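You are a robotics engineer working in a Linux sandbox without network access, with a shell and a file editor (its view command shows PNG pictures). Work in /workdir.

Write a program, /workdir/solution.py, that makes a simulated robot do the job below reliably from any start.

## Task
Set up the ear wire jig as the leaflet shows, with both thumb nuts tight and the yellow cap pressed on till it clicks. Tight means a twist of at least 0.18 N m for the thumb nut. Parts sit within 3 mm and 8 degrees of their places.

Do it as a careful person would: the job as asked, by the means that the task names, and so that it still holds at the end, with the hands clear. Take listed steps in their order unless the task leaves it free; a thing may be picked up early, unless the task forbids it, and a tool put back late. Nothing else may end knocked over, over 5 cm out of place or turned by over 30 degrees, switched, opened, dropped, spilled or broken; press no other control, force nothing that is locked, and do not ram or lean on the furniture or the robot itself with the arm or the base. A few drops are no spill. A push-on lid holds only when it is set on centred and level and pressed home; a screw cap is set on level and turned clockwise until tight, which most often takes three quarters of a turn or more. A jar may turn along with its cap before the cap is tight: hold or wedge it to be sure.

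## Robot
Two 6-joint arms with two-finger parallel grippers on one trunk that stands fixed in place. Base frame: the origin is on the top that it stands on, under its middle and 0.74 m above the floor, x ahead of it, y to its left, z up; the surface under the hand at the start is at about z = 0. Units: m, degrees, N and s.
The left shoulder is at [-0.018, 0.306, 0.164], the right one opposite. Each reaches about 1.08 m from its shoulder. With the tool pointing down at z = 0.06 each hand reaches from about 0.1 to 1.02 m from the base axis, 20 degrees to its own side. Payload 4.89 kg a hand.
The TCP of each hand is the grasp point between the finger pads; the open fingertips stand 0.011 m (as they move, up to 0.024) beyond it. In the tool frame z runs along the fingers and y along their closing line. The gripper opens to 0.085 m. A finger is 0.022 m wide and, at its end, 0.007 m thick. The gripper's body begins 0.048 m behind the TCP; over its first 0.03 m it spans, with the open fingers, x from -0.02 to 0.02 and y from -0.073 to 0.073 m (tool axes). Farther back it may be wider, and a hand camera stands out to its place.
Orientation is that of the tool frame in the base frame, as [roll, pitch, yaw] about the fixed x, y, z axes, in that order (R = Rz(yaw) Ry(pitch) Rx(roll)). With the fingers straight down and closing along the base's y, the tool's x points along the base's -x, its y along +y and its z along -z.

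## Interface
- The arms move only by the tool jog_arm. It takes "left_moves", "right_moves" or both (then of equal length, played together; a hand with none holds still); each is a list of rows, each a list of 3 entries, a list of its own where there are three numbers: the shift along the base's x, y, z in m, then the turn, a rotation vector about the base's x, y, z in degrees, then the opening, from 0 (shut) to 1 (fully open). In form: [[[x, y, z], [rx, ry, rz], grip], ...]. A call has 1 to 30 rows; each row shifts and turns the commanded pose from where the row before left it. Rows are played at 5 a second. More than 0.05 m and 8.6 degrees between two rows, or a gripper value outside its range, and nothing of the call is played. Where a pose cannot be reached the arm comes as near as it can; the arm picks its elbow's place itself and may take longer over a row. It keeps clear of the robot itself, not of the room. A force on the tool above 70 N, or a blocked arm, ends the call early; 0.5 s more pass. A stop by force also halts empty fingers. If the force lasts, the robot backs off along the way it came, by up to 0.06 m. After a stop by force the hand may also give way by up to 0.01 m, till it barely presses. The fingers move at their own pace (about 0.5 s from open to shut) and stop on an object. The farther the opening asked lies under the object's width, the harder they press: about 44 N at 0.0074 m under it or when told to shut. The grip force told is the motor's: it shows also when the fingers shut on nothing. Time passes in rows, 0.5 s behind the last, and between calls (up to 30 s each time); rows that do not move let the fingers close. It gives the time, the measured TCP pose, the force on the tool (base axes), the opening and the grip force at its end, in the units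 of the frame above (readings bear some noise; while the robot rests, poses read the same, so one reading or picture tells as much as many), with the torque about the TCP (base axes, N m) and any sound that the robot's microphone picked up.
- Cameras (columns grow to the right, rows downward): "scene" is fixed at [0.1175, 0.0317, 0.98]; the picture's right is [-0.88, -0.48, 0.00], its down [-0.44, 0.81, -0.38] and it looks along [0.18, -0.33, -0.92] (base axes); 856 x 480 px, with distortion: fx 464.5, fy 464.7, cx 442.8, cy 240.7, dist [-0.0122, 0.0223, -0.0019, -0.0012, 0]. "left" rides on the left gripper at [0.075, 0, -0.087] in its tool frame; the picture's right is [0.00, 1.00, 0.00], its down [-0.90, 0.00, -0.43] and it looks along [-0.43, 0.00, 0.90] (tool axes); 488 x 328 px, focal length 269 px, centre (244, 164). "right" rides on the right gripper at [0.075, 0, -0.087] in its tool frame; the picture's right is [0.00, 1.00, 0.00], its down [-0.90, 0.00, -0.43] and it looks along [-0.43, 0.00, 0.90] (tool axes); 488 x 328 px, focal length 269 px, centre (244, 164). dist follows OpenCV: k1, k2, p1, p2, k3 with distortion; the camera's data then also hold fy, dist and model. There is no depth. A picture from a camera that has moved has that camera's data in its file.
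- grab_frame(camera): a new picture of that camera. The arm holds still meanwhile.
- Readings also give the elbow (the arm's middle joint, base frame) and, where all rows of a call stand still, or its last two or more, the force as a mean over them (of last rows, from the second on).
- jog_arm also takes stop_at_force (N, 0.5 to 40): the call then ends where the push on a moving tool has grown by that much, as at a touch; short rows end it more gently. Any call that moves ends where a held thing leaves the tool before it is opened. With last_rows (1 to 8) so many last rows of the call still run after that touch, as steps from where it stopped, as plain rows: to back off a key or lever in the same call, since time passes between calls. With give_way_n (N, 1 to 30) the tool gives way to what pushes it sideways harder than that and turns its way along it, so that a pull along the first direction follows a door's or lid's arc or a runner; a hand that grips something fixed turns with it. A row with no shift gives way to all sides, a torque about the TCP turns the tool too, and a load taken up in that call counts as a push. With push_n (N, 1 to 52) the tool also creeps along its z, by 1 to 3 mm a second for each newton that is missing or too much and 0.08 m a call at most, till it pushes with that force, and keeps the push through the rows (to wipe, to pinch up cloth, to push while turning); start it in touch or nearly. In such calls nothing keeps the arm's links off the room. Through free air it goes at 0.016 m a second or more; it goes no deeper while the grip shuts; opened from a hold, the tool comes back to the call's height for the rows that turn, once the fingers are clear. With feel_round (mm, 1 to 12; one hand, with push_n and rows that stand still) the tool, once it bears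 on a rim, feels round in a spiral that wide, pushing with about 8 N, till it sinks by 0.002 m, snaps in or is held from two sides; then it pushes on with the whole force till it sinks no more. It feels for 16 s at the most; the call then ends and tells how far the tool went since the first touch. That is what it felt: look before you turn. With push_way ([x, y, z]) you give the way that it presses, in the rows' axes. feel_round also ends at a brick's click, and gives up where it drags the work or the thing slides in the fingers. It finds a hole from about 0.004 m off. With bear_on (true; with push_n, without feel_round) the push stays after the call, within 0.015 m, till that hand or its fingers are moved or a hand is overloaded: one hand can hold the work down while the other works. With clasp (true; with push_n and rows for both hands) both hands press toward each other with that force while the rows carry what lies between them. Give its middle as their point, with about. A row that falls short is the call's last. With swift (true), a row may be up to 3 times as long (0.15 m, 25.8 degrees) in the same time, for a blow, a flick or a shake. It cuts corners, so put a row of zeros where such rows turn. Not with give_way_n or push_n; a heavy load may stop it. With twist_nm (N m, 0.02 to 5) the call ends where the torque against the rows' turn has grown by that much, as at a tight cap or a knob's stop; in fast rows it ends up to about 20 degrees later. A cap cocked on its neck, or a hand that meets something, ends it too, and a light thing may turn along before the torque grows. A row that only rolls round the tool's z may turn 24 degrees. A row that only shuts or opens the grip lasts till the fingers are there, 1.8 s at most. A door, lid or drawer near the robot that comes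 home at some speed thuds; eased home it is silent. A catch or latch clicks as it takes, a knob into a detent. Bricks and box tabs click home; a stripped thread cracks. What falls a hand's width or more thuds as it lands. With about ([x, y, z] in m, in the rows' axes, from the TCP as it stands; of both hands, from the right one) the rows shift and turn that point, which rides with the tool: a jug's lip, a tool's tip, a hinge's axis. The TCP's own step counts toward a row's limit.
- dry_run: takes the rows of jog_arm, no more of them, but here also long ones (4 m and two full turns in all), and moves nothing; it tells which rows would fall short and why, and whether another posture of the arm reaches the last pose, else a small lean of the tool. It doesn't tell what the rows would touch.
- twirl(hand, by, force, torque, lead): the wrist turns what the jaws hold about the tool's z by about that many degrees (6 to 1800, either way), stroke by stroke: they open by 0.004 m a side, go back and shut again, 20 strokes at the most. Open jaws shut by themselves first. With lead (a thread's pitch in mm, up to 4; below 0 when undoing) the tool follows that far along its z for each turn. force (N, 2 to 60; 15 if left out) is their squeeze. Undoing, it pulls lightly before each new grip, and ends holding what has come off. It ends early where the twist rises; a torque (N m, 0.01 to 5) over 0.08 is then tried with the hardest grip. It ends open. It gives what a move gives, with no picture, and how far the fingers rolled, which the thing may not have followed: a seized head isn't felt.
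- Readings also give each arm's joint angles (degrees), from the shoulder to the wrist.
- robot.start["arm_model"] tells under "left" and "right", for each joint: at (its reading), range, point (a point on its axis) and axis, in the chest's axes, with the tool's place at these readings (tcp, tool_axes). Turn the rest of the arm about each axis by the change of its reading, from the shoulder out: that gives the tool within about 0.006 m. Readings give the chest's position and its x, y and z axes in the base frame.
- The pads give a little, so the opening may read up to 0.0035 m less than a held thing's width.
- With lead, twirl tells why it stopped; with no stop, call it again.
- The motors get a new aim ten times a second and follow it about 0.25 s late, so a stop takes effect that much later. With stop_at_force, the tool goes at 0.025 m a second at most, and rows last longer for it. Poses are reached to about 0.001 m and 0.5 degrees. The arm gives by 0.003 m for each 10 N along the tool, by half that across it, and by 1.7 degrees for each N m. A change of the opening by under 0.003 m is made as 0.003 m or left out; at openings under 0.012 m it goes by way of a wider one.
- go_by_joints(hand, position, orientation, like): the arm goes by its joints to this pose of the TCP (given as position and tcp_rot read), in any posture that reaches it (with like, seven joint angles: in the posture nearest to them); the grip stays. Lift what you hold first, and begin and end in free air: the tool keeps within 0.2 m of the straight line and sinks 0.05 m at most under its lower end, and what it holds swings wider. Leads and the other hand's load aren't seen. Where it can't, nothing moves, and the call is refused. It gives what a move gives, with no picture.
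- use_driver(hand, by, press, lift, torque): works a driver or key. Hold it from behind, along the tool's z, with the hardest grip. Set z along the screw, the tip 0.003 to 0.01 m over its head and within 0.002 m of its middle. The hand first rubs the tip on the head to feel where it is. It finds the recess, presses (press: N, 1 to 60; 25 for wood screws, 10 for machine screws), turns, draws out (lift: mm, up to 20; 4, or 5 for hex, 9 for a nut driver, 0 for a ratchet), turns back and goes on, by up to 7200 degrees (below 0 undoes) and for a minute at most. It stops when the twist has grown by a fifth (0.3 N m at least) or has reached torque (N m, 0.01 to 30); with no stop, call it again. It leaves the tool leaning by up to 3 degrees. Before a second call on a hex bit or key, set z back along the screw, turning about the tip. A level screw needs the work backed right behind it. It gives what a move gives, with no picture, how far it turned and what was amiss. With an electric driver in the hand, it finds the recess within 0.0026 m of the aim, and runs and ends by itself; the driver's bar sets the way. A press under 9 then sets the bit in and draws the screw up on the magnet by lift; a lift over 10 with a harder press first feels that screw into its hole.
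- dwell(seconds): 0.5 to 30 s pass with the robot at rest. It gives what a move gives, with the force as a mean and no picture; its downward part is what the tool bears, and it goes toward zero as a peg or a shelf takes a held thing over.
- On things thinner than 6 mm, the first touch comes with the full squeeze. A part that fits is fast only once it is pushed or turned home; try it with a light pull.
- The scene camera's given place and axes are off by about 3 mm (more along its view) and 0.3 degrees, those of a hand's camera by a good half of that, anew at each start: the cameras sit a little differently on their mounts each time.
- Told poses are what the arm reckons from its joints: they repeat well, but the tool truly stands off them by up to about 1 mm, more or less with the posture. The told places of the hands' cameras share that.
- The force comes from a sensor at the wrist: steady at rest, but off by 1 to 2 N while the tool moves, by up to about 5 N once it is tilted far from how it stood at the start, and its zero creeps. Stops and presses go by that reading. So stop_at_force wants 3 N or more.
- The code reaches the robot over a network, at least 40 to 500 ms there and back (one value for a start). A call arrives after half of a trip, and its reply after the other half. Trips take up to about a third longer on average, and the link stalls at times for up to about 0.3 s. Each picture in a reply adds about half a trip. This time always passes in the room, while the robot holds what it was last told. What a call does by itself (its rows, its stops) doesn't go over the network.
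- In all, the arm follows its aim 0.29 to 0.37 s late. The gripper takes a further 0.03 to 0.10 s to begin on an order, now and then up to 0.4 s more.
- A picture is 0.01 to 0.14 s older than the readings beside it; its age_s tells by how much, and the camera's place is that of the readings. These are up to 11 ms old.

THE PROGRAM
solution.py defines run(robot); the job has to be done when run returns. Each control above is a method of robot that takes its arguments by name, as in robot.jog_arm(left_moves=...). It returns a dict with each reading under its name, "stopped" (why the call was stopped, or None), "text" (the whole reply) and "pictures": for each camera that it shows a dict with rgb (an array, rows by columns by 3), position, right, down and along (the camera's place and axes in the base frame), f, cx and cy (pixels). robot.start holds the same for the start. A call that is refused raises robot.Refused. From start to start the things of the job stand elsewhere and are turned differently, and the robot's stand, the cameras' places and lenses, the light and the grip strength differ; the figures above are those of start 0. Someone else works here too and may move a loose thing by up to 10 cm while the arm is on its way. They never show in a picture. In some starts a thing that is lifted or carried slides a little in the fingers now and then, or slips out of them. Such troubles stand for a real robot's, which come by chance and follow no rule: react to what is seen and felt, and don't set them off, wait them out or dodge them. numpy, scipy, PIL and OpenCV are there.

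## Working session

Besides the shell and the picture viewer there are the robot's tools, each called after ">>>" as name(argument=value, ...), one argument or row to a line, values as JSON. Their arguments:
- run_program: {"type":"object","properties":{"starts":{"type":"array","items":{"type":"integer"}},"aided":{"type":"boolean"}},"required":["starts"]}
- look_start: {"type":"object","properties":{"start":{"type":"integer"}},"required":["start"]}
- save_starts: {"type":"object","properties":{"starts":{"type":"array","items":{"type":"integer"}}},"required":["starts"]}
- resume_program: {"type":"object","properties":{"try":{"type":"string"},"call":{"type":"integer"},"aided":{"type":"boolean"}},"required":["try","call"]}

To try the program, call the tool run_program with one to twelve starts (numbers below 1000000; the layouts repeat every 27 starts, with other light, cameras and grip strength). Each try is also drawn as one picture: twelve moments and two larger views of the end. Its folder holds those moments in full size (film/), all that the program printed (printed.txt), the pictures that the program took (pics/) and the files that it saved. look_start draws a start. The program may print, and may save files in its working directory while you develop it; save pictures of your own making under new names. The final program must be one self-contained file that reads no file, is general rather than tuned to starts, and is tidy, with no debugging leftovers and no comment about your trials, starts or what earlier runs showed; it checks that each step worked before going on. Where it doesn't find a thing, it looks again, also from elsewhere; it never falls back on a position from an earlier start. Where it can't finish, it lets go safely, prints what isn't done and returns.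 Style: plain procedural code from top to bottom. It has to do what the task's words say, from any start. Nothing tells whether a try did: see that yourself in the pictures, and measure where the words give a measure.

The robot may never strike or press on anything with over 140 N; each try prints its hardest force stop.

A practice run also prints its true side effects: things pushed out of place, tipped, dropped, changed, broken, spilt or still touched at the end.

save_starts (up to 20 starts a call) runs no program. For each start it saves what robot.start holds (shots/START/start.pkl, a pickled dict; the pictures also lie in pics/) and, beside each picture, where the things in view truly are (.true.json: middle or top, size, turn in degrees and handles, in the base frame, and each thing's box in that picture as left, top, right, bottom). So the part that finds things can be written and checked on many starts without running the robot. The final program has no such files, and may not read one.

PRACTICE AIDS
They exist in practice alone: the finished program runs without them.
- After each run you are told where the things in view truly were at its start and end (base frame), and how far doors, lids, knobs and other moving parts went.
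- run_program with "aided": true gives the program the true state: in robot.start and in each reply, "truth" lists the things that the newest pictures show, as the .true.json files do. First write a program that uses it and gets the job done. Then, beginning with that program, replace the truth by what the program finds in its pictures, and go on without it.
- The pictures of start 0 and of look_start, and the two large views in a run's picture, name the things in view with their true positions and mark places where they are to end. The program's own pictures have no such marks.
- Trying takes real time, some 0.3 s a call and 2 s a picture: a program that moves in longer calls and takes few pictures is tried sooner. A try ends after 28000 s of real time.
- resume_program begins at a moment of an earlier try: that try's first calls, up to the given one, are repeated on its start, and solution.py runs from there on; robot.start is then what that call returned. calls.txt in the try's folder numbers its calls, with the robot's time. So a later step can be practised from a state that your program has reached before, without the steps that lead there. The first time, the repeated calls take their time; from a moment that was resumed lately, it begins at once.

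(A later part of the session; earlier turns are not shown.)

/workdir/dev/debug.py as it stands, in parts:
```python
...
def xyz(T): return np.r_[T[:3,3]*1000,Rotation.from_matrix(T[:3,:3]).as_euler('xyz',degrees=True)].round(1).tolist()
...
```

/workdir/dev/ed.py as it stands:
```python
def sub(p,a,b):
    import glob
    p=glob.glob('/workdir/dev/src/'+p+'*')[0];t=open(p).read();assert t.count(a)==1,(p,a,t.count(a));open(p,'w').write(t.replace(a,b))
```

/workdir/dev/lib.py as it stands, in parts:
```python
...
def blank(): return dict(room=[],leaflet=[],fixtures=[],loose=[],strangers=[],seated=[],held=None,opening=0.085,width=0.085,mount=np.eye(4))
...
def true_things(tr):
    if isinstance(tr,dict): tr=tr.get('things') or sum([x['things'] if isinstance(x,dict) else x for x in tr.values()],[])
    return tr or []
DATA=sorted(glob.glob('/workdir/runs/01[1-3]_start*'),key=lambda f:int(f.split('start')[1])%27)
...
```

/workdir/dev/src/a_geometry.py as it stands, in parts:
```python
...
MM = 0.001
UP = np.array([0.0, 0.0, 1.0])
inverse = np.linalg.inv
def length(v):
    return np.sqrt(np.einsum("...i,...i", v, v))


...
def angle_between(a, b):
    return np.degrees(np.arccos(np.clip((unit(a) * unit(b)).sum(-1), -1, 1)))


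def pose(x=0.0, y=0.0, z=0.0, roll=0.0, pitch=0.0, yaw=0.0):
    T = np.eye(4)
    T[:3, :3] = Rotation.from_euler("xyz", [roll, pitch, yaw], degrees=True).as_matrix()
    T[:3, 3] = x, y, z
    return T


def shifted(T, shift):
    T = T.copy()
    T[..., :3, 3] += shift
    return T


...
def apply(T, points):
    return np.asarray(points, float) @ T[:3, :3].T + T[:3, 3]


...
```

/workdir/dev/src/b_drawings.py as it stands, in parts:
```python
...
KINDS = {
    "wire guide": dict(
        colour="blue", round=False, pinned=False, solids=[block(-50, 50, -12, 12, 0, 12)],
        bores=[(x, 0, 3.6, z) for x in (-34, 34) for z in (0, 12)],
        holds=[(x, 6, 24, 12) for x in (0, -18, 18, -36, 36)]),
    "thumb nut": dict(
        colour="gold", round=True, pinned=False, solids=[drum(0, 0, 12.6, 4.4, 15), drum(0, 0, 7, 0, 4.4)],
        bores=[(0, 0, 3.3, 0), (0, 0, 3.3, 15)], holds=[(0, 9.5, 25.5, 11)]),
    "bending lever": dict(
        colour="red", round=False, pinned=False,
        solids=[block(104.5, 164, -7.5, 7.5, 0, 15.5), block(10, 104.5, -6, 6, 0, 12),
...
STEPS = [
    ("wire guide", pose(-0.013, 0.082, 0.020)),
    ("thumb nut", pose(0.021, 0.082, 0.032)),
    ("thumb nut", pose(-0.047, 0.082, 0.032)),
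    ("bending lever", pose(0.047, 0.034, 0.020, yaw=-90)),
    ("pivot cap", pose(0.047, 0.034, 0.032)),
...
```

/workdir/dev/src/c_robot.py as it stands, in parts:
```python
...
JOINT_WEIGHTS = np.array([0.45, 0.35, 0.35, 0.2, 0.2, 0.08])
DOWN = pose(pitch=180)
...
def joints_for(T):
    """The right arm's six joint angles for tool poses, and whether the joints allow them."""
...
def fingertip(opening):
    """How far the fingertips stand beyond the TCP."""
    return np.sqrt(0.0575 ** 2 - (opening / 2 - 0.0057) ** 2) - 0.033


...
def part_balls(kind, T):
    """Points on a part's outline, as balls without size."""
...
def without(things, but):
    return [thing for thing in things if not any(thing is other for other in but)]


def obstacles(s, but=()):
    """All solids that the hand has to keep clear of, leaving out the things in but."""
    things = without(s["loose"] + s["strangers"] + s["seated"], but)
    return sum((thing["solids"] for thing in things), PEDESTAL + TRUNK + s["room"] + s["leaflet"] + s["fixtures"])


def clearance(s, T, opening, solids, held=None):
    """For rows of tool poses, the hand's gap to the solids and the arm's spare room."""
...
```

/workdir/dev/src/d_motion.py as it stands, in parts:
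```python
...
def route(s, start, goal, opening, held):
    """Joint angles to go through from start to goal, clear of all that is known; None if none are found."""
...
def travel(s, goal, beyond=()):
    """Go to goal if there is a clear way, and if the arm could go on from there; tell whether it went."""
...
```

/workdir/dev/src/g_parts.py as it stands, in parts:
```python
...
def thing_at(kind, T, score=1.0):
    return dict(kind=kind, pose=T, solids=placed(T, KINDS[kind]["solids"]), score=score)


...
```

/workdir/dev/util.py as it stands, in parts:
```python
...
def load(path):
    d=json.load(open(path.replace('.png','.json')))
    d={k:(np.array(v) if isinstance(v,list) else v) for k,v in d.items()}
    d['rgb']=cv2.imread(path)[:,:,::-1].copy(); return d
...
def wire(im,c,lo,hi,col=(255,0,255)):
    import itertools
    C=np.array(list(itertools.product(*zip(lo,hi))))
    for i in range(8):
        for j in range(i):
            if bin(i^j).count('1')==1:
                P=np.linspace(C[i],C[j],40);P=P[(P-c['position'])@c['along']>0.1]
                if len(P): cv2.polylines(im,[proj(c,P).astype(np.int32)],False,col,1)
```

View /tmp/m.png

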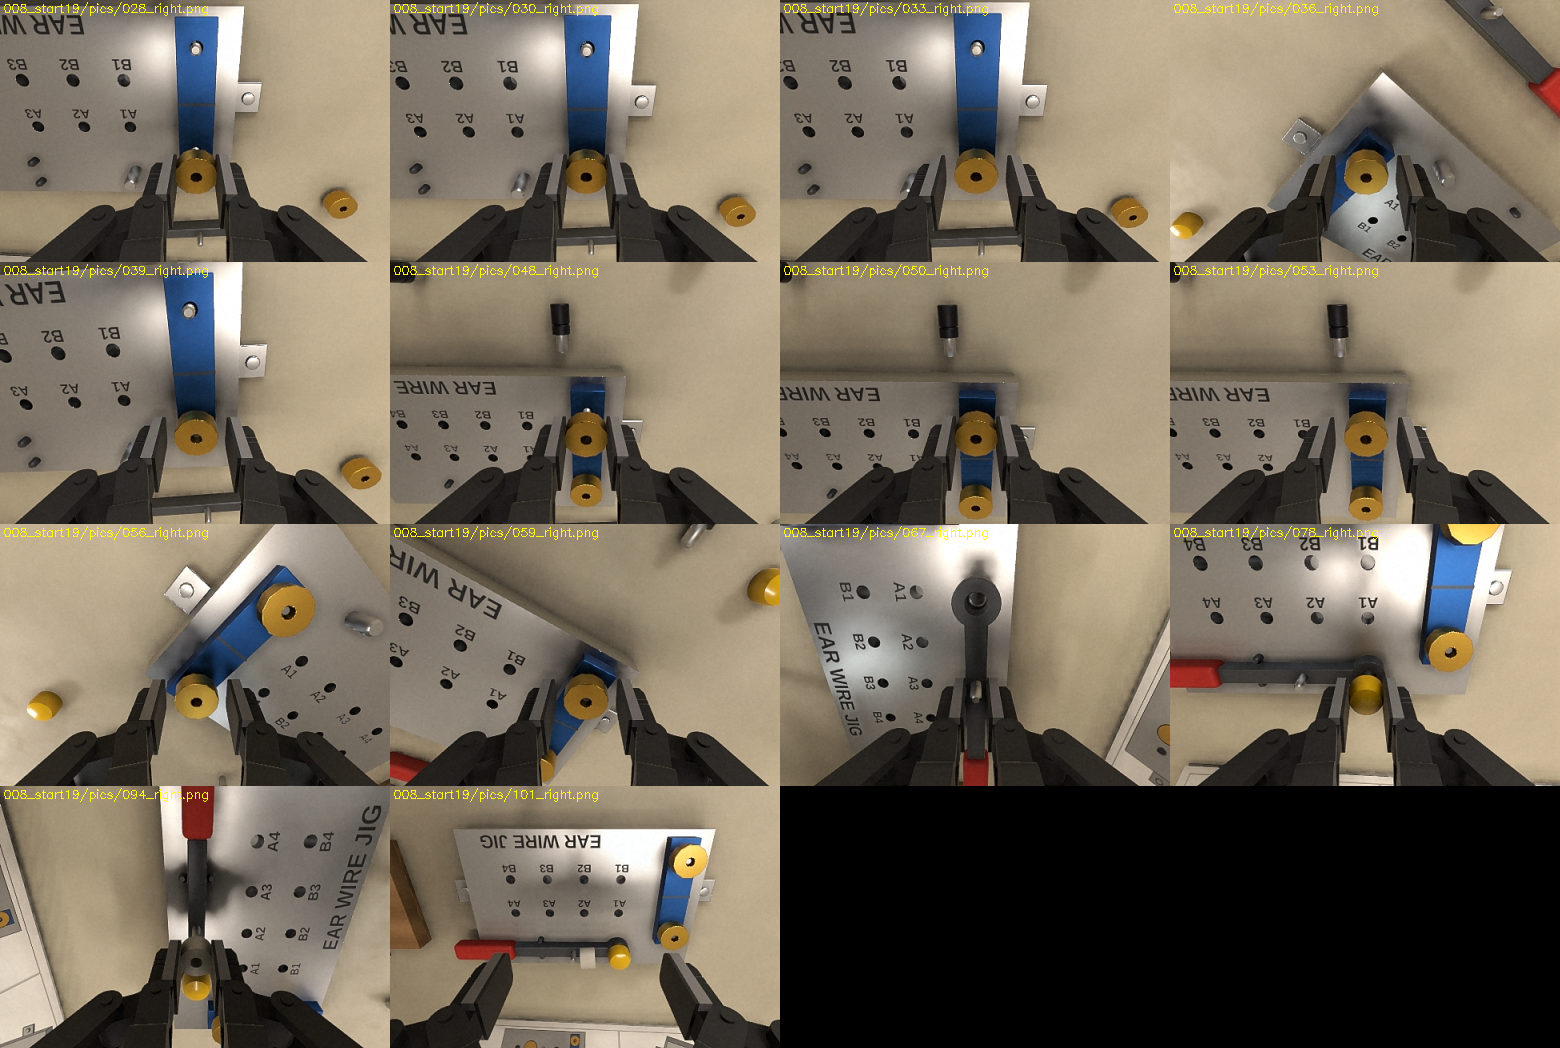

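```bash
cd /workdir && export OMP_NUM_THREADS=1 && cat > dev/mk_truth.py <<'E'
exec(open('/workdir/dev/lib.py').read())
out={}
for k in range(27):
    L=pickle.load(open(DATA[k]+'/views.pkl','rb')); s=blank(); s.update(L[-1]['s']); T={}
    for v in L:
        for t in true_things(v['truth']):
            if not any(u['name']==t['name'] and length(np.array(u['centre'])-t['centre'])<0.004 for u in T.values()): T[len(T)]=t
    out[k]=(s,list(T.values()))
    print(k,' '.join(f"{t['name'].split()[0 if 'former' in t['name'] else -1][:3]}({t['centre'][0]*1000-60:.0f},{t['centre'][1]*1000+420:.0f}{'' if t['tilt']<3 else ' t%d'%t['tilt']}{' z%d'%(t['centre'][2]*1000) if t['centre'][2]>0.02 else ''})" for t in sorted(T.values(),key=lambda t:t['name']) if t['name'] in KINDS))
pickle.dump(out,open('dev/truth27.pkl','wb'))
print([t for t in out[2][1] if t['name'] in KINDS])
E
python dev/mk_truth.py
```

```text
0 lev(385,222) lar(367,5) rol(80,286) cap(307,354) sma(166,60) peg(154,141) peg(435,67) peg(100,93) nut(317,414) nut(195,491) gui(122,210)
1 lev(373,46) lar(228,-53 t90) rol(427,326) cap(156,185) sma(195,-188) peg(350,-128) peg(281,-49 t90) peg(484,-171) nut(410,223) nut(380,270) gui(254,300)
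2 lev(76,162) lar(373,-160 t90) rol(359,2) cap(149,-194) sma(393,-401) peg(122,-263) peg(144,-398) peg(169,-246) nut(161,-11) nut(287,14) gui(393,-279)
3 lev(393,-68) lar(309,3) rol(378,175) cap(212,302) sma(146,-209) peg(204,0) peg(418,215) peg(164,-1) nut(203,352) nut(237,463) gui(116,131)
4 lev(103,-174) lar(37,-276) rol(420,-138) cap(136,207) sma(403,-48) peg(308,-299 t90) peg(370,-163 t90) peg(61,-459) nut(143,21) nut(159,139) gui(267,61)
5 lev(79,150) lar(248,-13) rol(244,361) cap(173,151) sma(384,-38) peg(428,206) peg(133,-204) peg(487,-64) nut(420,249) nut(186,329) gui(134,455) gui(80,504) gui(66,517)
6 lev(392,140) lar(403,-56) rol(207,363) cap(412,338) sma(426,4) peg(360,4) peg(247,-201) peg(179,56) nut(56,419) nut(134,507) gui(290,443)
7 lev(391,139) lar(168,-27) rol(139,455) cap(50,321) sma(153,-212) peg(141,103) peg(328,-190) peg(374,9) nut(108,187) nut(304,288) gui(293,417)
8 lev(412,302) lar(399,-188) rol(174,158) cap(245,275) sma(141,-225) peg(142,110) peg(391,-37) peg(354,-329) nut(9,239) nut(303,303) gui(210,348)
9 lev(198,1) lar(358,-157) rol(168,-134) cap(132,113) sma(293,-518) peg(80,-290) peg(418,-283) peg(150,-445) nut(203,157) nut(389,-51) gui(83,-201)
10 lev(399,-75) lar(444,-346) rol(427,107) cap(216,87) sma(165,-241) peg(254,-427) peg(78,-414) peg(386,-221) nut(308,217) nut(272,107) gui(119,-69)
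11 lev(165,145) lar(411,-341) rol(199,212) cap(336,124) sma(284,111) peg(173,-263) peg(347,-223) peg(110,-205) nut(166,97) nut(323,283) gui(103,-105)
12 lev(392,69) lar(402,-60) rol(141,339) cap(135,154) sma(145,-97) peg(267,305) peg(307,-2) peg(47,-129) nut(79,124) nut(416,318) gui(375,259)
13 lev(163,55) lar(358,-346) rol(362,231) cap(91,276) sma(398,-164) peg(301,-373) peg(382,-71) peg(182,-211 t90) nut(366,120) nut(385,7) gui(230,193)
14 lev(333,-12) lar(404,-93) rol(253,474) cap(172,455) sma(197,-186) peg(66,176) peg(164,106) peg(429,-212) nut(161,284) nut(150,205) gui(13,498)
15 lev(331,41) lar(305,-272 t90) rol(320,246) cap(71,158) sma(113,-82) peg(377,-37) peg(376,-142) peg(301,-156 t90) nut(259,213) nut(368,230) gui(175,237)
16 lev(401,131) lar(370,81 t90) rol(234,329) cap(289,334) sma(322,-7) peg(354,-185) peg(78,132) peg(164,8) nut(375,311) nut(154,85) gui(331,451)
17 lev(383,-62) lar(395,-410) rol(398,102) cap(75,116) sma(433,-177) peg(422,-96) peg(158,-175) peg(2,-222) nut(336,115) nut(134,-110) gui(373,217)
18 lev(367,-220) lar(392,-439) rol(379,-88) cap(187,76) sma(61,-368) peg(287,-525) peg(146,-232) peg(157,-266) nut(131,258) nut(308,29) gui(167,28)
19 lev(402,146) lar(260,-270) rol(391,399) cap(115,242) sma(175,-231 t90) peg(308,-231) peg(170,153 t90) peg(135,59) nut(331,240) nut(362,308) gui(122,339)
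20 lev(356,451) lar(108,108) rol(108,162) cap(20,423) sma(356,-141 t90) peg(388,76) peg(284,-214) peg(378,-33) nut(184,406) nut(348,353) gui(292,311)
21 lev(355,-221) lar(346,-356) rol(435,125) cap(219,266) sma(120,-388) peg(259,-209 t81) peg(53,-133) peg(396,-178) nut(-3,253) nut(136,60) gui(315,253)
22 lev(354,-254) lar(330,-406) rol(152,-31) cap(237,81) sma(91,-314) peg(294,-360) peg(262,-550) peg(133,-339) peg(117,-329 t90) nut(43,-296) nut(177,133) gui(338,-59)
23 lev(357,88) lar(325,-63) rol(139,483) cap(225,320) sma(407,-13) peg(141,-18) peg(407,-84) peg(200,-32) nut(100,148) nut(153,67) gui(372,239)
24 lev(275,279) lar(417,3) rol(162,405) cap(138,296) sma(446,-226) peg(137,74) peg(429,145) peg(165,16) nut(366,70) nut(117,144) gui(464,390)
25 lev(375,1) lar(178,-287 t90) rol(181,67) cap(128,31) sma(180,-143) peg(413,-323) peg(183,-212) peg(414,-378) nut(207,171) nut(131,-85) gui(87,295)
26 lev(394,206) lar(279,72 z23) rol(111,389) cap(52,365) sma(121,65) sma(102,120 t90) peg(336,-70 t90) peg(242,-210) peg(371,21) nut(138,227) nut(408,414) gui(290,359)
[{'name': 'large former', 'centre': [0.433, -0.58, 0.017], 'size': [0.034, 0.034, 0.034], 'yaw': 89.0, 'tilt': 90, 'foot_top_z': [-0.003, 0.037]}, {'name': 'small former', 'centre': [0.453, -0.821, 0.017], 'size': [0.022, 0.022, 0.034], 'yaw': -54.0, 'tilt': 0, 'foot_top_z': [0.0, 0.034]}, {'name': 'stop peg', 'centre': [0.182, -0.683, 0.017], 'size': [0.013, 0.013, 0.034], 'yaw': 67.0, 'tilt': 0, 'foot_top_z': [0.0, 0.034]}, {'name': 'stop peg', 'centre': [0.204, -0.818, 0.017], 'size': [0.013, 0.013, 0.034], 'yaw': 86.0, 'tilt': 0, 'foot_top_z': [0.0, 0.034]}, {'name': 'stop peg', 'centre': [0.229, -0.666, 0.017], 'size': [0.013, 0.013, 0.034], 'yaw': 124.0, 'tilt': 0, 'foot_top_z': [0.0, 0.034]}, {'name': 'wire guide',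 'centre': [0.453, -0.699, 0.006], 'size': [0.024, 0.1, 0.012], 'yaw': -68.0, 'tilt': 0, 'foot_top_z': [0.0, 0.012]}, {'name': 'bending lever', 'centre': [0.136, -0.258, 0.013], 'size': [0.177, 0.024, 0.026], 'yaw': 176.0, 'tilt': 0, 'foot_top_z': [0.0, 0.026]}, {'name': 'nylon roller', 'centre': [0.419, -0.418, 0.007], 'size': [0.02, 0.02, 0.014], 'yaw': -135.0, 'tilt': 0, 'foot_top_z': [0.0, 0.014]}, {'name': 'thumb nut', 'centre': [0.221, -0.431, 0.008], 'size': [0.026, 0.026, 0.015], 'yaw': 147.0, 'tilt': 0, 'foot_top_z': [0.0, 0.015]}, {'name': 'thumb nut', 'centre': [0.347, -0.406, 0.008], 'size': [0.026, 0.026, 0.015], 'yaw': 162.0, 'tilt': 0, 'foot_top_z': [0.0, 0.015]}, {'name': 'pivot cap', 'centre': [0.209, -0.614, 0.008], 'size': [0.022, 0.022, 0.015], 'yaw': 147.0, 'tilt': 0, 'foot_top_z': [0.0, 0.015]}]
```

```bash
cd /workdir && export OMP_NUM_THREADS=1
cat > dev/src/h_planning.py <<'E'
# ---------------------------------------------------------------- choosing a grip

STANDOFF = 0.055
SLACK = 0.010


def width_of(kind):
    return KINDS[kind]["holds"][0][2] * MM


def alike(kind):
    """The turns that leave a part as it was."""
    return np.array([pose(yaw=yaw) for yaw in range(0, 360, KINDS[kind]["repeat"])])


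def grips(kind):
    """Ways to hold a part: their costs, lower for firmer ones, and the tool's poses in the part's frame."""
    costs, poses = [], []
    for rank, (x, z, width, height) in enumerate(KINDS[kind]["holds"]):
        line = np.linspace([x, 0, z - height / 2], [x, 0, z + height / 2], 40) * MM
        for flip, tilt, deep, aside in itertools.product((0,) if KINDS[kind]["round"] else (0, 180),
                                                         range(-165, 181, 15), (0.5, 3, 5.5, 8), (0, -4, 4, -8, 8)):
            T = pose(x * MM, 0, z * MM, pitch=tilt, yaw=flip) @ DOWN
            T = shifted(T, T[:3, :3] @ [aside * MM, 0, deep * MM - fingertip(width * MM)])
            on_pad = apply(inverse(T), line)
            touch = height * ((np.abs(on_pad[:, 0]) < 0.011) & (on_pad[:, 2] < fingertip(width * MM))).mean()
            if touch > 5.5:
                costs.append(24 / touch + abs(aside) / 10 + 0.2 * rank)
                poses.append(T)
    return np.array(costs), np.array(poses)


def leaning(T):
    """A cost for tool poses that do not point straight down."""
    lean = angle_between(T[..., :3, 2], -UP)
    return np.where(lean < 65, lean / 40 + (lean / 50) ** 2, np.inf)


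def cramped(s, T, opening, solids):
    """For rows of tool poses, a cost for want of room on the way down to them."""
    cost = np.where(np.isfinite(leaning(T)), 0.0, np.inf)
    for up in (0, STANDOFF, 0.012, 0.03):
        rows = np.isfinite(cost)
        hand, arm = clearance(s, shifted(T[rows], up * UP), opening, solids)
        tight = np.maximum(0, 1.5 - hand / 0.004) ** 2 + np.maximum(0, 1.5 - arm / 0.01) ** 2
        cost[rows] = np.where((hand > 0.0012) & (arm > -0.003), np.maximum(cost[rows], tight), np.inf)
    return cost


def ways_to_take(s, thing, goals, solids):
    """Tool poses that take a thing so that it can be set down in one of the goals, the best first."""
    kind, opening = thing["kind"], width_of(thing["kind"]) + SLACK
    costs, in_part = grips(kind)
    takes = thing["pose"] @ alike(kind) @ in_part[:, None]
    puts = np.vstack([goal @ alike(kind) for goal in goals]) @ in_part[:, None]
    at_least = costs + leaning(takes).min(1) + leaning(puts).min(1)
    found = []
    for i in np.argsort(at_least):
        if np.isinf(at_least[i]) or len(found) > 20 and at_least[i] > found[0][0]:
            break
        take = cramped(s, takes[i], opening, solids) + leaning(takes[i])
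        if np.isfinite(take).any():
            put = cramped(s, puts[i], opening, solids) + leaning(puts[i])
            swing = length((joints_for(takes[i])[0][:, None] - joints_for(puts[i])[0]) * JOINT_WEIGHTS)
            total = costs[i] + take + (put + swing / 2).min(1)
            found += [(cost, T) for cost, T in zip(total, takes[i]) if np.isfinite(cost)]
            found.sort(key=lambda way: way[0])
    return [T for _, T in found[:40]]


def stand_over(s, poses, opening, solids):
    """Go to above the handiest of some tool poses that the arm can get to; tell which, or None."""
    cost = cramped(s, poses, opening, solids) + leaning(poses)
    cost += length((joints_for(poses)[0] - joints_for(s["aim"])[0]) * JOINT_WEIGHTS) / 2
    for i in np.argsort(cost)[:12]:
        if np.isfinite(cost[i]) and travel(s, shifted(poses[i], STANDOFF * UP), [poses[i]]):
            return poses[i]
    return None


E
python - <<'E'
exec(open('/workdir/dev/ed.py').read())
import re
p='/workdir/dev/src/b_drawings.py';t=open(p).read()
t=t.replace('round=True,','round=True, repeat=15,').replace('colour="blue", round=False,','colour="blue", round=False, repeat=180,').replace('colour="red", round=False,','colour="red", round=False, repeat=360,')
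open(p,'w').write(t)
E
cat > dev/t_plan.py <<'E'
exec(open('/workdir/dev/lib.py').read())
TR=pickle.load(open('/workdir/dev/truth27.pkl','rb'))
def from_truth(t):
    kind=t['name'];P=part_balls(kind,np.eye(4))[:,:3];c=(P.min(0)+P.max(0))/2
    T=pose(pitch=90 if t['tilt']>45 else 0,yaw=t['yaw']+(90 if kind=='wire guide' else 0))
    T=shifted(T,np.array(t['centre'])-apply(T,c))
    if t['centre'][2]<0.02: T=shifted(T,-part_balls(kind,T)[:,2].min()*UP)
    return thing_at(kind,T)
if __name__=='__main__':
  for k in (map(int,sys.argv[1:]) if sys.argv[1:] else range(27)):
    s,T=TR[k];s['loose']=[from_truth(t) for t in T if t['name'] in KINDS];out=[];t0=time.time()
    for kind,seat in STEPS:
        seat=s['jig']@seat;c=[t for t in s['loose'] if t['kind']==kind]
        if kind in('wire guide','small former'): s['loose']=without(s['loose'],c[:-1]);c=c[-1:]
        th=c[0];so=obstacles(s,[th]);W=ways_to_take(s,th,[seat],so);op=width_of(kind)+SLACK
        if not W: out.append(f'NONE {kind}')
        else:
            G=inverse(th['pose'])@W[0];puts=seat@alike(kind)@G;cp=cramped(s,puts,op,so)+leaning(puts);P=puts[cp.argmin()]
            a=np.ravel(clearance(s,W[0][None],op,so))*1000;b=np.ravel(clearance(s,P[None],op,so))*1000
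            s['loose']=without(s['loose'],[th])
            r=route(s,shifted(W[0],STANDOFF*UP),shifted(P,STANDOFF*UP),op,dict(kind=kind,pose=inverse(G)))
            l1,l2=angle_between(W[0][:3,2],-UP),angle_between(P[:3,2],-UP)
            if l1>1 or l2>1 or r is None or min(a[0],b[0])<2.5 or min(a[1],b[1])<6: out.append(f"{kind.split()[0 if 'former' in kind else -1][:3]} {l1:.0f}/{l2:.0f} h{a[0]:.1f},{b[0]:.1f} a{a[1]:.0f},{b[1]:.0f}"+(' NOROUTE' if r is None else ''))
        s['loose']=without(s['loose'],[th]);s['seated'].append(thing_at(kind,seat))
    print(k,f'{time.time()-t0:.0f}s',' | '.join(out),flush=True)
E
(python dev/t_plan.py $(seq 0 13) > /tmp/p1.txt & python dev/t_plan.py $(seq 14 26) > /tmp/p2.txt; wait); cat /tmp/p1.txt /tmp/p2.txt
```

```text
0 9s sma 30/30 h18.5,4.5 a21,33 | peg 15/15 h18.6,4.5 a29,25 | peg 30/30 h18.0,4.0 a17,33
1 9s cap 15/15 h2.5,5.6 a33,33 | sma 30/30 h9.2,4.5 a27,33 | NONE large former | NONE stop peg | peg 15/15 h17.2,3.2 a25,33
2 12s nut 30/30 h4.0,6.4 a30,33 | lev 30/30 h4.3,4.3 a12,33 | cap 15/15 h2.5,5.6 a33,33 | lar 33/60 h2.4,4.3 a33,24 | peg 15/15 h18.5,4.5 a33,33
3 10s gui 15/15 h3.4,3.4 a12,33 | sma 45/45 h20.2,6.2 a16,33 | peg 30/30 h8.3,4.2 a33,33 | peg 30/30 h18.0,4.0 a15,33
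4 12s nut 30/30 h3.9,6.4 a23,33 | nut 15/15 h4.5,6.1 a20,24 | lev 30/30 h4.2,4.3 a23,33 | cap 15/15 h2.4,5.6 a26,33 | NONE stop peg | NONE stop peg | peg 30/30 h18.2,3.2 a25,30
5 12s lev 15/15 h4.9,5.0 a15,33 | cap 15/15 h2.4,5.6 a18,33 | lar 15/15 h4.0,5.5 a13,33 | peg 45/45 h17.1,3.1 a14,33 | peg 15/15 h11.3,3.2 a19,33
6 8s peg 15/15 h6.9,4.5 a15,33 | peg 30/30 h6.4,4.0 a33,33
7 10s nut 15/15 h4.5,6.1 a33,33 | sma 45/45 h20.2,6.2 a15,33 | lar 30/30 h18.9,5.0 a14,33 | peg 15/15 h18.5,4.5 a9,25 | peg 15/15 h16.9,3.2 a33,33
8 10s nut 15/15 h4.6,6.1 a21,33 | rol 15/15 h2.9,7.5 a33,33 | sma 45/45 h20.3,3.6 a23,33 | peg 15/15 h18.6,4.5 a20,33
9 12s gui 15/15 h4.4,4.5 a22,33 | lev 15/15 h3.9,3.9 a33,33 | cap 15/15 h3.8,6.2 a5,33 | rol 15/15 h2.8,6.4 a33,33 | sma 15/15 h16.8,4.9 a33,33 | peg 15/15 h18.5,3.0 a16,33
10 11s gui 30/30 h4.8,4.7 a11,33 | cap 15/15 h2.5,5.6 a33,33 | peg 15/15 h8.9,4.5 a15,33 | peg 45/45 h20.0,6.0 a11,33
11 10s gui 15/15 h3.5,3.4 a10,33 | nut 15/15 h4.6,6.1 a20,33 | peg 15/15 h18.6,3.0 a33,33
12 7s nut 30/30 h4.0,6.4 a18,33 | cap 15/15 h2.5,5.6 a21,33 | sma 45/45 h20.3,6.2 a27,33 | NONE stop peg
13 10s lev 30/30 h1.4,4.3 a33,33 | NONE stop peg
14 11s gui 15/15 h4.4,4.5 a28,33 | sma 30/30 h12.3,4.5 a22,33 | peg 15/15 h18.5,4.5 a28,33 | peg 15/15 h15.7,4.5 a28,33 | peg 15/15 h17.1,3.2 a16,33
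15 11s cap 15/15 h3.8,7.0 a5,33 | sma 30/30 h18.6,4.7 a16,33 | NONE large former | peg 15/15 h18.5,4.5 a33,20 | peg 15/15 h18.5,4.5 a33,33 | NONE stop peg
16 9s nut 30/30 h4.0,6.4 a33,33 | NONE large former | peg 15/15 h20.9,6.9 a10,24 | peg 30/30 h18.0,4.0 a15,33
17 10s nut 15/15 h4.6,7.3 a5,33 | cap 30/30 h3.0,5.0 a15,33 | peg 15/15 h18.6,4.5 a31,33 | peg 45/45 h20.0,1.4 a24,33
18 10s gui 15/15 h4.5,4.5 a13,33 | cap 15/15 h2.5,5.6 a22,33 | sma 30/30 h18.5,4.5 a30,33 | peg 15/15 h18.5,4.5 a33,33
19 9s NONE small former | lar 15/15 h10.2,5.5 a21,33 | NONE stop peg | peg 15/15 h19.9,3.2 a8,16
20 11s cap 15/15 h1.7,7.3 a26,33 | rol 15/15 h2.8,7.5 a18,33 | NONE small former | lar 30/30 h18.9,5.0 a22,33 | peg 15/15 h18.0,4.5 a22,33 | peg 15/15 h17.1,3.2 a33,33
21 10s nut 30/30 h4.0,7.0 a24,33 | sma 30/30 h18.5,4.5 a16,33 | NONE stop peg | peg 30/30 h18.2,4.2 a22,33
22 8s nut 15/15 h4.6,7.3 a21,33 | cap 0/0 h4.2,5.9 a5,33 | rol 30/30 h3.4,8.8 a23,33
23 15s nut 15/15 h4.6,6.1 a9,33 | nut 30/30 h4.0,6.4 a28,33 | NONE bending lever | peg 30/30 h18.3,4.3 a14,33 | peg 30/30 h9.3,4.0 a33,33
24 10s nut 15/15 h4.6,6.1 a14,33 | sma 15/15 h18.9,4.9 a8,33 | peg 30/30 h18.2,4.2 a19,33 | peg 30/30 h18.0,4.0 a19,33
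25 9s nut 30/30 h4.0,7.0 a19,33 | cap 30/30 h3.0,5.0 a15,33 | rol 15/15 h2.9,7.5 a16,33 | sma 15/15 h6.1,4.9 a33,33 | NONE large former
26 8s NONE small former | NONE stop peg | peg 15/15 h11.0,4.5 a8,33 | peg 15/15 h9.4,3.2 a33,33
```

```bash
cd /workdir && export OMP_NUM_THREADS=1 && cat > dev/src/h_planning.py <<'E'
# ---------------------------------------------------------------- choosing a grip

STANDOFF = 0.055
RELEASE = 0.006


def width_of(kind):
    return KINDS[kind]["holds"][0][2] * MM


def alike(kind):
    """The turns that leave a part as it was."""
    return np.array([pose(yaw=yaw) for yaw in range(0, 360, KINDS[kind]["repeat"])])


@functools.cache
def grips(kind):
    """Ways to hold a part: costs, lower for surer ones, tool poses in the part's frame, and openings."""
    found = []
    for rank, (x, z, width, height) in enumerate(KINDS[kind]["holds"]):
        line = np.linspace([x, 0, z - height / 2], [x, 0, z + height / 2], 40) * MM
        tip = fingertip(width * MM)
        for flip, tilt, past, over in itertools.product((0,) if KINDS[kind]["round"] else (0, 180), range(-170, 181, 10),
                                                        (4.5, 8, 11, 15, 19), (-1.5, 1.8, 3, 5.5)):
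            # The fingertip reaches so far past the hold's middle, and stays so far over its lower edge.
            T = pose(pitch=tilt) @ DOWN
            end = np.array([(past - 11 * abs(T[0, 0])) * (1 if tilt < 0 else -1), 0, over + 11 * abs(T[2, 0])])
            T = pose(*line[0], yaw=flip) @ shifted(T, end * MM - tip * T[:3, 2])
            across, _, along = apply(inverse(T), line).T
            on_pad = (np.abs(across) < 0.011) & (along < tip)
            if height * on_pad.mean() > 5.5:
                cost = 24 / (height * on_pad.mean()) + 80 * abs(across[on_pad].mean()) + 0.2 * rank
                found += [(cost, T, (width + 10) * MM), (cost + 1.2, T, (width + 5) * MM)]
    return [np.array(column) for column in zip(*found)]


def leaning(T):
    """A cost for tool poses that do not point straight down."""
    lean = angle_between(T[..., :3, 2], -UP)
    return np.where(lean < 72, lean / 25, np.inf)


def cramped(s, T, opening, solids):
    """For rows of tool poses, a cost for leaning and for want of room on the way down to them."""
    cost = np.where(np.isfinite(leaning(T)), 0.0, np.inf)
    for up in (0, STANDOFF, 0.012, 0.03):
        rows = np.isfinite(cost)
        hand, arm = clearance(s, shifted(T[rows], up * UP), opening, solids)
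        tight = np.maximum(0, 1.3 - hand / 0.004) ** 2 + np.maximum(0, 1.2 - arm / 0.007) ** 2
        cost[rows] = np.where((hand > 0.0012) & (arm > -0.003), np.maximum(cost[rows], tight), np.inf)
    return cost + leaning(T)


def ways_to_take(s, thing, goals, solids):
    """Tool poses and openings to take a thing by, so that it can be set down in one of the goals."""
    kind = thing["kind"]
    costs, in_part, openings = grips(kind)
    takes = thing["pose"] @ alike(kind) @ in_part[:, None]
    puts = goals @ in_part[:, None]
    at_least = costs + leaning(takes).min(1) + leaning(puts).min(1)
    found = []
    for i in np.argsort(at_least):
        if np.isinf(at_least[i]) or len(found) > 20 and at_least[i] > found[0][0]:
            break
        take = cramped(s, takes[i], openings[i], solids)
        if np.isfinite(take).any():
            put = cramped(s, puts[i], width_of(kind) + RELEASE, solids)
            swing = length((joints_for(takes[i])[0][:, None] - joints_for(puts[i])[0]) * JOINT_WEIGHTS)
            total = costs[i] + take + (put + swing / 2).min(1)
            found += [(cost, T, openings[i]) for cost, T in zip(total, takes[i]) if np.isfinite(cost)]
            found.sort(key=lambda way: way[0])
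    return [way[1:] for way in found[:40]]


def stand_over(s, poses, opening, solids):
    """Go to above the handiest of some tool poses that the arm can get to; tell which, or None."""
    cost = cramped(s, poses, opening, solids)
    cost += length((joints_for(poses)[0] - joints_for(s["aim"])[0]) * JOINT_WEIGHTS) / 2
    for i in np.argsort(cost)[:12]:
        if np.isfinite(cost[i]) and travel(s, shifted(poses[i], STANDOFF * UP), [poses[i]]):
            return poses[i]
    return None


E
python - <<'E'
exec(open('/workdir/dev/ed.py').read())
sub('a_','import itertools','import functools\nimport itertools')
p='/workdir/dev/t_plan.py';t=open(p).read()
t=t.replace("W=ways_to_take(s,th,[seat],so);op=width_of(kind)+SLACK","W=ways_to_take(s,th,seat@alike(kind),so);op=width_of(kind)+RELEASE;o1=W and W[0][1];W=[w[0] for w in W]").replace("clearance(s,W[0][None],op,so)","clearance(s,W[0][None],o1,so)").replace("if l1>1 or l2>1 or r is None or min(a[0],b[0])<2.5 or min(a[1],b[1])<6","if l1>11 or l2>11 or r is None or min(a[0],b[0])<1.7 or min(a[1],b[1])<3")
open(p,'w').write(t)
E
python -V; (python dev/t_plan.py $(seq 0 13) > /tmp/p1.txt & python dev/t_plan.py $(seq 14 26) > /tmp/p2.txt; wait); cat /tmp/p1.txt /tmp/p2.txt
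```

```text
Python 3.13.15
0 9s sma 20/20 h17.7,3.3 a11,33 | peg 20/20 h17.3,3.1 a5,33
1 11s sma 30/30 h9.2,3.3 a27,33 | NONE large former | NONE stop peg
2 12s nut 20/20 h3.3,4.8 a10,33 | lev 30/30 h3.2,3.1 a10,33 | lar 33/60 h2.4,3.3 a33,23
3 10s gui 20/20 h3.7,3.4 a16,33 | sma 40/40 h13.0,3.3 a14,33 | peg 20/20 h7.8,3.1 a12,33 | peg 30/30 h17.2,3.1 a12,33
4 15s nut 30/30 h3.2,4.7 a27,33 | lev 30/30 h3.1,3.1 a21,33 | NONE stop peg | peg 30/60 h1.3,1.5 a33,-0 | peg 30/30 h16.0,1.8 a25,30
5 12s lev 20/20 h3.2,3.1 a7,33 | lar 20/20 h5.5,3.6 a15,33 | peg 40/40 h12.8,3.1 a4,33
6 8s peg 20/20 h6.8,3.1 a24,19 | peg 20/20 h5.5,3.1 a18,18
7 10s sma 40/40 h14.4,3.3 a19,33 | lar 30/30 h18.0,3.6 a15,33 | peg 20/20 h17.2,3.1 a11,18
8 9s sma 40/40 h17.5,3.3 a8,33
9 12s cap 20/20 h4.1,4.4 a17,14 | peg 20/20 h17.2,3.0 a23,31
10 11s gui 30/30 h3.7,3.4 a8,33 | peg 20/20 h10.8,3.1 a30,33 | peg 40/40 h17.2,3.1 a16,33
11 9s gui 20/20 h3.8,3.4 a10,33 | nut 20/20 h3.3,4.8 a11,33
12 8s nut 20/20 h3.3,4.8 a3,33 | sma 40/40 h17.5,3.3 a21,33 | peg 60/60 h16.0,1.9 a-1,20
13 10s lev 20/20 h2.2,5.6 a9,33 | NONE stop peg
14 12s sma 30/30 h12.2,3.3 a22,33
15 13s cap 20/20 h4.1,4.4 a18,19 | sma 20/20 h14.7,3.3 a9,33 | NONE large former | NONE stop peg
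16 11s nut 20/20 h3.3,4.8 a17,33 | lar 33/60 h1.9,3.3 a33,23 | peg 20/20 h17.3,3.1 a14,21 | peg 30/30 h17.2,3.1 a13,33
17 10s nut 20/20 h3.3,4.8 a9,33 | cap 30/30 h4.1,4.3 a14,33 | peg 40/40 h19.8,1.9 a33,21
18 11s sma 20/20 h17.6,3.3 a21,33
19 12s NONE small former | peg 40/50 h2.0,1.9 a33,24 | peg 20/20 h17.2,3.0 a13,16
20 13s NONE pivot cap | rol 20/20 h3.5,6.9 a14,24 | NONE small former | lar 20/20 h18.1,3.6 a13,33
21 11s nut 20/20 h3.3,4.8 a4,33 | sma 30/30 h17.6,3.3 a15,33 | NONE stop peg | peg 20/20 h17.3,3.1 a6,21
22 7s rol 20/20 h3.6,6.0 a7,33
23 21s nut 20/20 h3.3,4.8 a13,33 | nut 20/20 h3.3,4.8 a9,33 | NONE bending lever | peg 30/30 h17.3,3.1 a9,33 | peg 20/20 h3.4,3.1 a7,18
24 8s nut 20/20 h3.3,4.8 a9,33 | sma 20/20 h16.4,3.3 a11,17 | peg 20/20 h17.3,3.1 a5,33 | peg 30/30 h17.3,3.1 a18,33
25 9s nut 20/20 h3.3,4.8 a7,33 | cap 30/30 h4.1,4.3 a10,33 | rol 20/20 h2.4,7.3 a18,33 | NONE large former
26 10s NONE small former | NONE stop peg | peg 20/20 h11.6,3.1 a16,33
```

```bash
cd /workdir && export OMP_NUM_THREADS=1 && cat > /tmp/t.py <<'E'
__name__='x';exec(open('/workdir/dev/t_plan.py').read())
def why(k,kind,sel=lambda t:True):
    s,T=TR[k];s['loose']=[from_truth(t) for t in T if t['name'] in KINDS];s['seated']=[]
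    for kd,seat in STEPS:
        if kd==kind:break
        s['seated'].append(thing_at(kd,s['jig']@seat));s['loose']=[t for t in s['loose'] if t['kind']!=kd]
    th=[t for t in s['loose'] if t['kind']==kind and sel(t)][0];so=obstacles(s,[th]);print(k,kind,xyz(inverse(s['jig'])@th['pose']))
    c,G,o=grips(kind);tab={}
    for ci,g,oi in zip(c,G,o):
        tk=th['pose']@alike(kind)@g;pt=s['jig']@seat@alike(kind)@g
        if np.isinf(leaning(tk).min()+leaning(pt).min()):continue
        tilt=round(np.degrees(np.arctan2(-g[0,2],-g[2,2])))
        a=np.isfinite(cramped(s,tk,oi,so)).any();b=np.isfinite(cramped(s,pt,width_of(kind)+RELEASE,so)).any()
        h,ar=clearance(s,tk,oi,so)
        r=tab.setdefault(tilt,[0,0,0,0,-1,-1]);r[0]+=1;r[1]+=int(a);r[2]+=int(b);r[3]+=int(a and b);r[4]=max(r[4],round(float(h.max()),4));r[5]=max(r[5],round(float(ar.max()),4))
    print(tab)
ly=lambda t:t['pose'][2,2]<.5
why(19,'small former',ly);why(20,'small former',ly);why(25,'large former',ly);why(13,'stop peg',ly);why(23,'bending lever');why(20,'pivot cap')
E
python /tmp/t.py
```

```text
19 small former [ -90.7 -337.    10.8 -106.    90.     0. ]
{-70: [40, 0, 0, 0, -0.012, 0.0192], -60: [38, 0, 14, 0, -0.0119, 0.0148], -50: [36, 0, 26, 0, -0.0132, -0.002], -40: [38, 0, 28, 0, -1, -1], -30: [40, 0, 30, 0, -1, -1], -20: [40, 0, 30, 0, -1, -1], 20: [40, 0, 30, 0, -1, -1], 30: [40, 0, 30, 0, -1, -1], 40: [38, 0, 28, 0, -1, -0.0232], 50: [36, 0, 26, 0, -0.0132, -0.002], 60: [38, 0, 12, 0, -0.0119, 0.0148], 70: [40, 0, 0, 0, -0.012, 0.0192]}
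20 small former [  85.5 -265.    10.8   90.1   90.     0. ]
{-70: [40, 0, 0, 0, -0.0033, -0.0146], -60: [38, 0, 18, 0, -1, -0.0587], -50: [36, 0, 26, 0, -1, -0.0985], -40: [38, 0, 28, 0, -1, -0.1325], -30: [40, 0, 30, 0, -1, -0.1597], -20: [40, 0, 30, 0, -1, -0.1876], 20: [40, 0, 30, 0, -1, -0.1876], 30: [40, 0, 30, 0, -1, -0.1597], 40: [38, 0, 28, 0, -1, -0.1325], 50: [36, 0, 26, 0, -1, -0.0985], 60: [38, 0, 28, 0, -1, -0.0587], 70: [40, 0, 0, 0, -0.0046, -0.0146]}
25 large former [ -91.3 -210.7   16.7   89.8   90.     0. ]
{-70: [40, 0, 0, 0, -0.008, 0.033], -60: [38, 0, 8, 0, -0.0075, -0.0039], -50: [36, 0, 26, 0, -1, -0.0436], -40: [38, 0, 28, 0, -1, -0.0775], -30: [40, 0, 30, 0, -1, -0.1045], -20: [40, 0, 30, 0, -1, -0.1239], 20: [40, 0, 30, 0, -1, -0.1239], 30: [40, 0, 30, 0, -1, -0.1045], 40: [38, 0, 28, 0, -1, -0.0775], 50: [36, 0, 26, 0, -1, -0.0436], 60: [38, 0, 28, 0, -0.0075, -0.0039], 70: [40, 0, 20, 0, -0.008, 0.033]}
13 stop peg [ -87.7 -217.1    6.3  -92.    90.     0. ]
{-70: [40, 0, 0, 0, -0.0022, 0.033], -60: [38, 0, 12, 0, -0.0058, 0.0262], -50: [36, 0, 26, 0, -0.0058, 0.0063], -40: [38, 0, 28, 0, -0.0058, -0.0072], -30: [40, 0, 30, 0, -1, -0.0201], -20: [40, 0, 30, 0, -1, -1], 20: [40, 0, 30, 0, -1, -1], 30: [40, 0, 30, 0, -1, -0.0201], 40: [38, 0, 28, 0, -0.0063, -0.0072], 50: [36, 0, 26, 0, -0.0058, 0.0063], 60: [38, 0, 18, 0, -0.0058, 0.0262], 70: [40, 0, 0, 0, -0.0022, 0.033]}
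23 bending lever [ 89.9  73.4   0.    0.    0.  -92.3]
{-70: [240, 0, 0, 0, -0.006, -0.0192], -60: [200, 0, 46, 0, -0.0035, 0.0063], -50: [180, 0, 74, 0, -0.0036, 0.029], -40: [160, 0, 64, 0, -0.0036, 0.033], -30: [200, 0, 96, 0, -0.0019, 0.033], -20: [240, 0, 100, 0, -0.0015, 0.033], -10: [320, 0, 136, 0, -0.0014, 0.033], 0: [400, 0, 186, 0, -0.0017, 0.033], 10: [320, 0, 140, 0, -0.0014, 0.033], 20: [240, 0, 100, 0, -0.0015, 0.033], 30: [200, 0, 100, 0, -0.0019, 0.033], 40: [160, 0, 64, 0, -0.004, 0.033], 50: [180, 0, 50, 0, -0.0039, 0.029], 60: [200, 0, 44, 0, -0.0043, 0.0063], 70: [240, 0, 0, 0, -0.0071, -0.0192]}
20 pivot cap [-249.7  282.9   -0.     0.     0.    92.9]
{-70: [24, 0, 0, 0, -0.0399, -0.0188], -60: [20, 0, 20, 0, -0.0148, 0.0067], -50: [18, 0, 18, 0, 0.0064, 0.0293], -40: [16, 0, 16, 0, 0.004, 0.033], -30: [20, 0, 20, 0, 0.0041, 0.033], -20: [24, 0, 24, 0, 0.0029, 0.0315], -10: [32, 0, 32, 0, 0.0027, 0.0197], 0: [40, 0, 40, 0, -0.0069, 0.0004], 10: [32, 0, 32, 0, -0.0057, 0.0197], 20: [24, 0, 24, 0, 0.0025, 0.0315], 30: [20, 0, 20, 0, 0.0041, 0.033], 40: [16, 0, 16, 0, 0.004, 0.033], 50: [18, 0, 18, 0, 0.0064, 0.0293], 60: [20, 0, 20, 0, 0.0063, 0.0067], 70: [24, 0, 18, 0, 0.0022, -0.0188]}/tmp/t.py:18: UserWarning: Gimbal lock detected. Setting third angle to zero since it is not possible to uniquely determine all angles.
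  why(19,'small former',ly);why(20,'small former',ly);why(25,'large former',ly);why(13,'stop peg',ly);why(23,'bending lever');why(20,'pivot cap')
```

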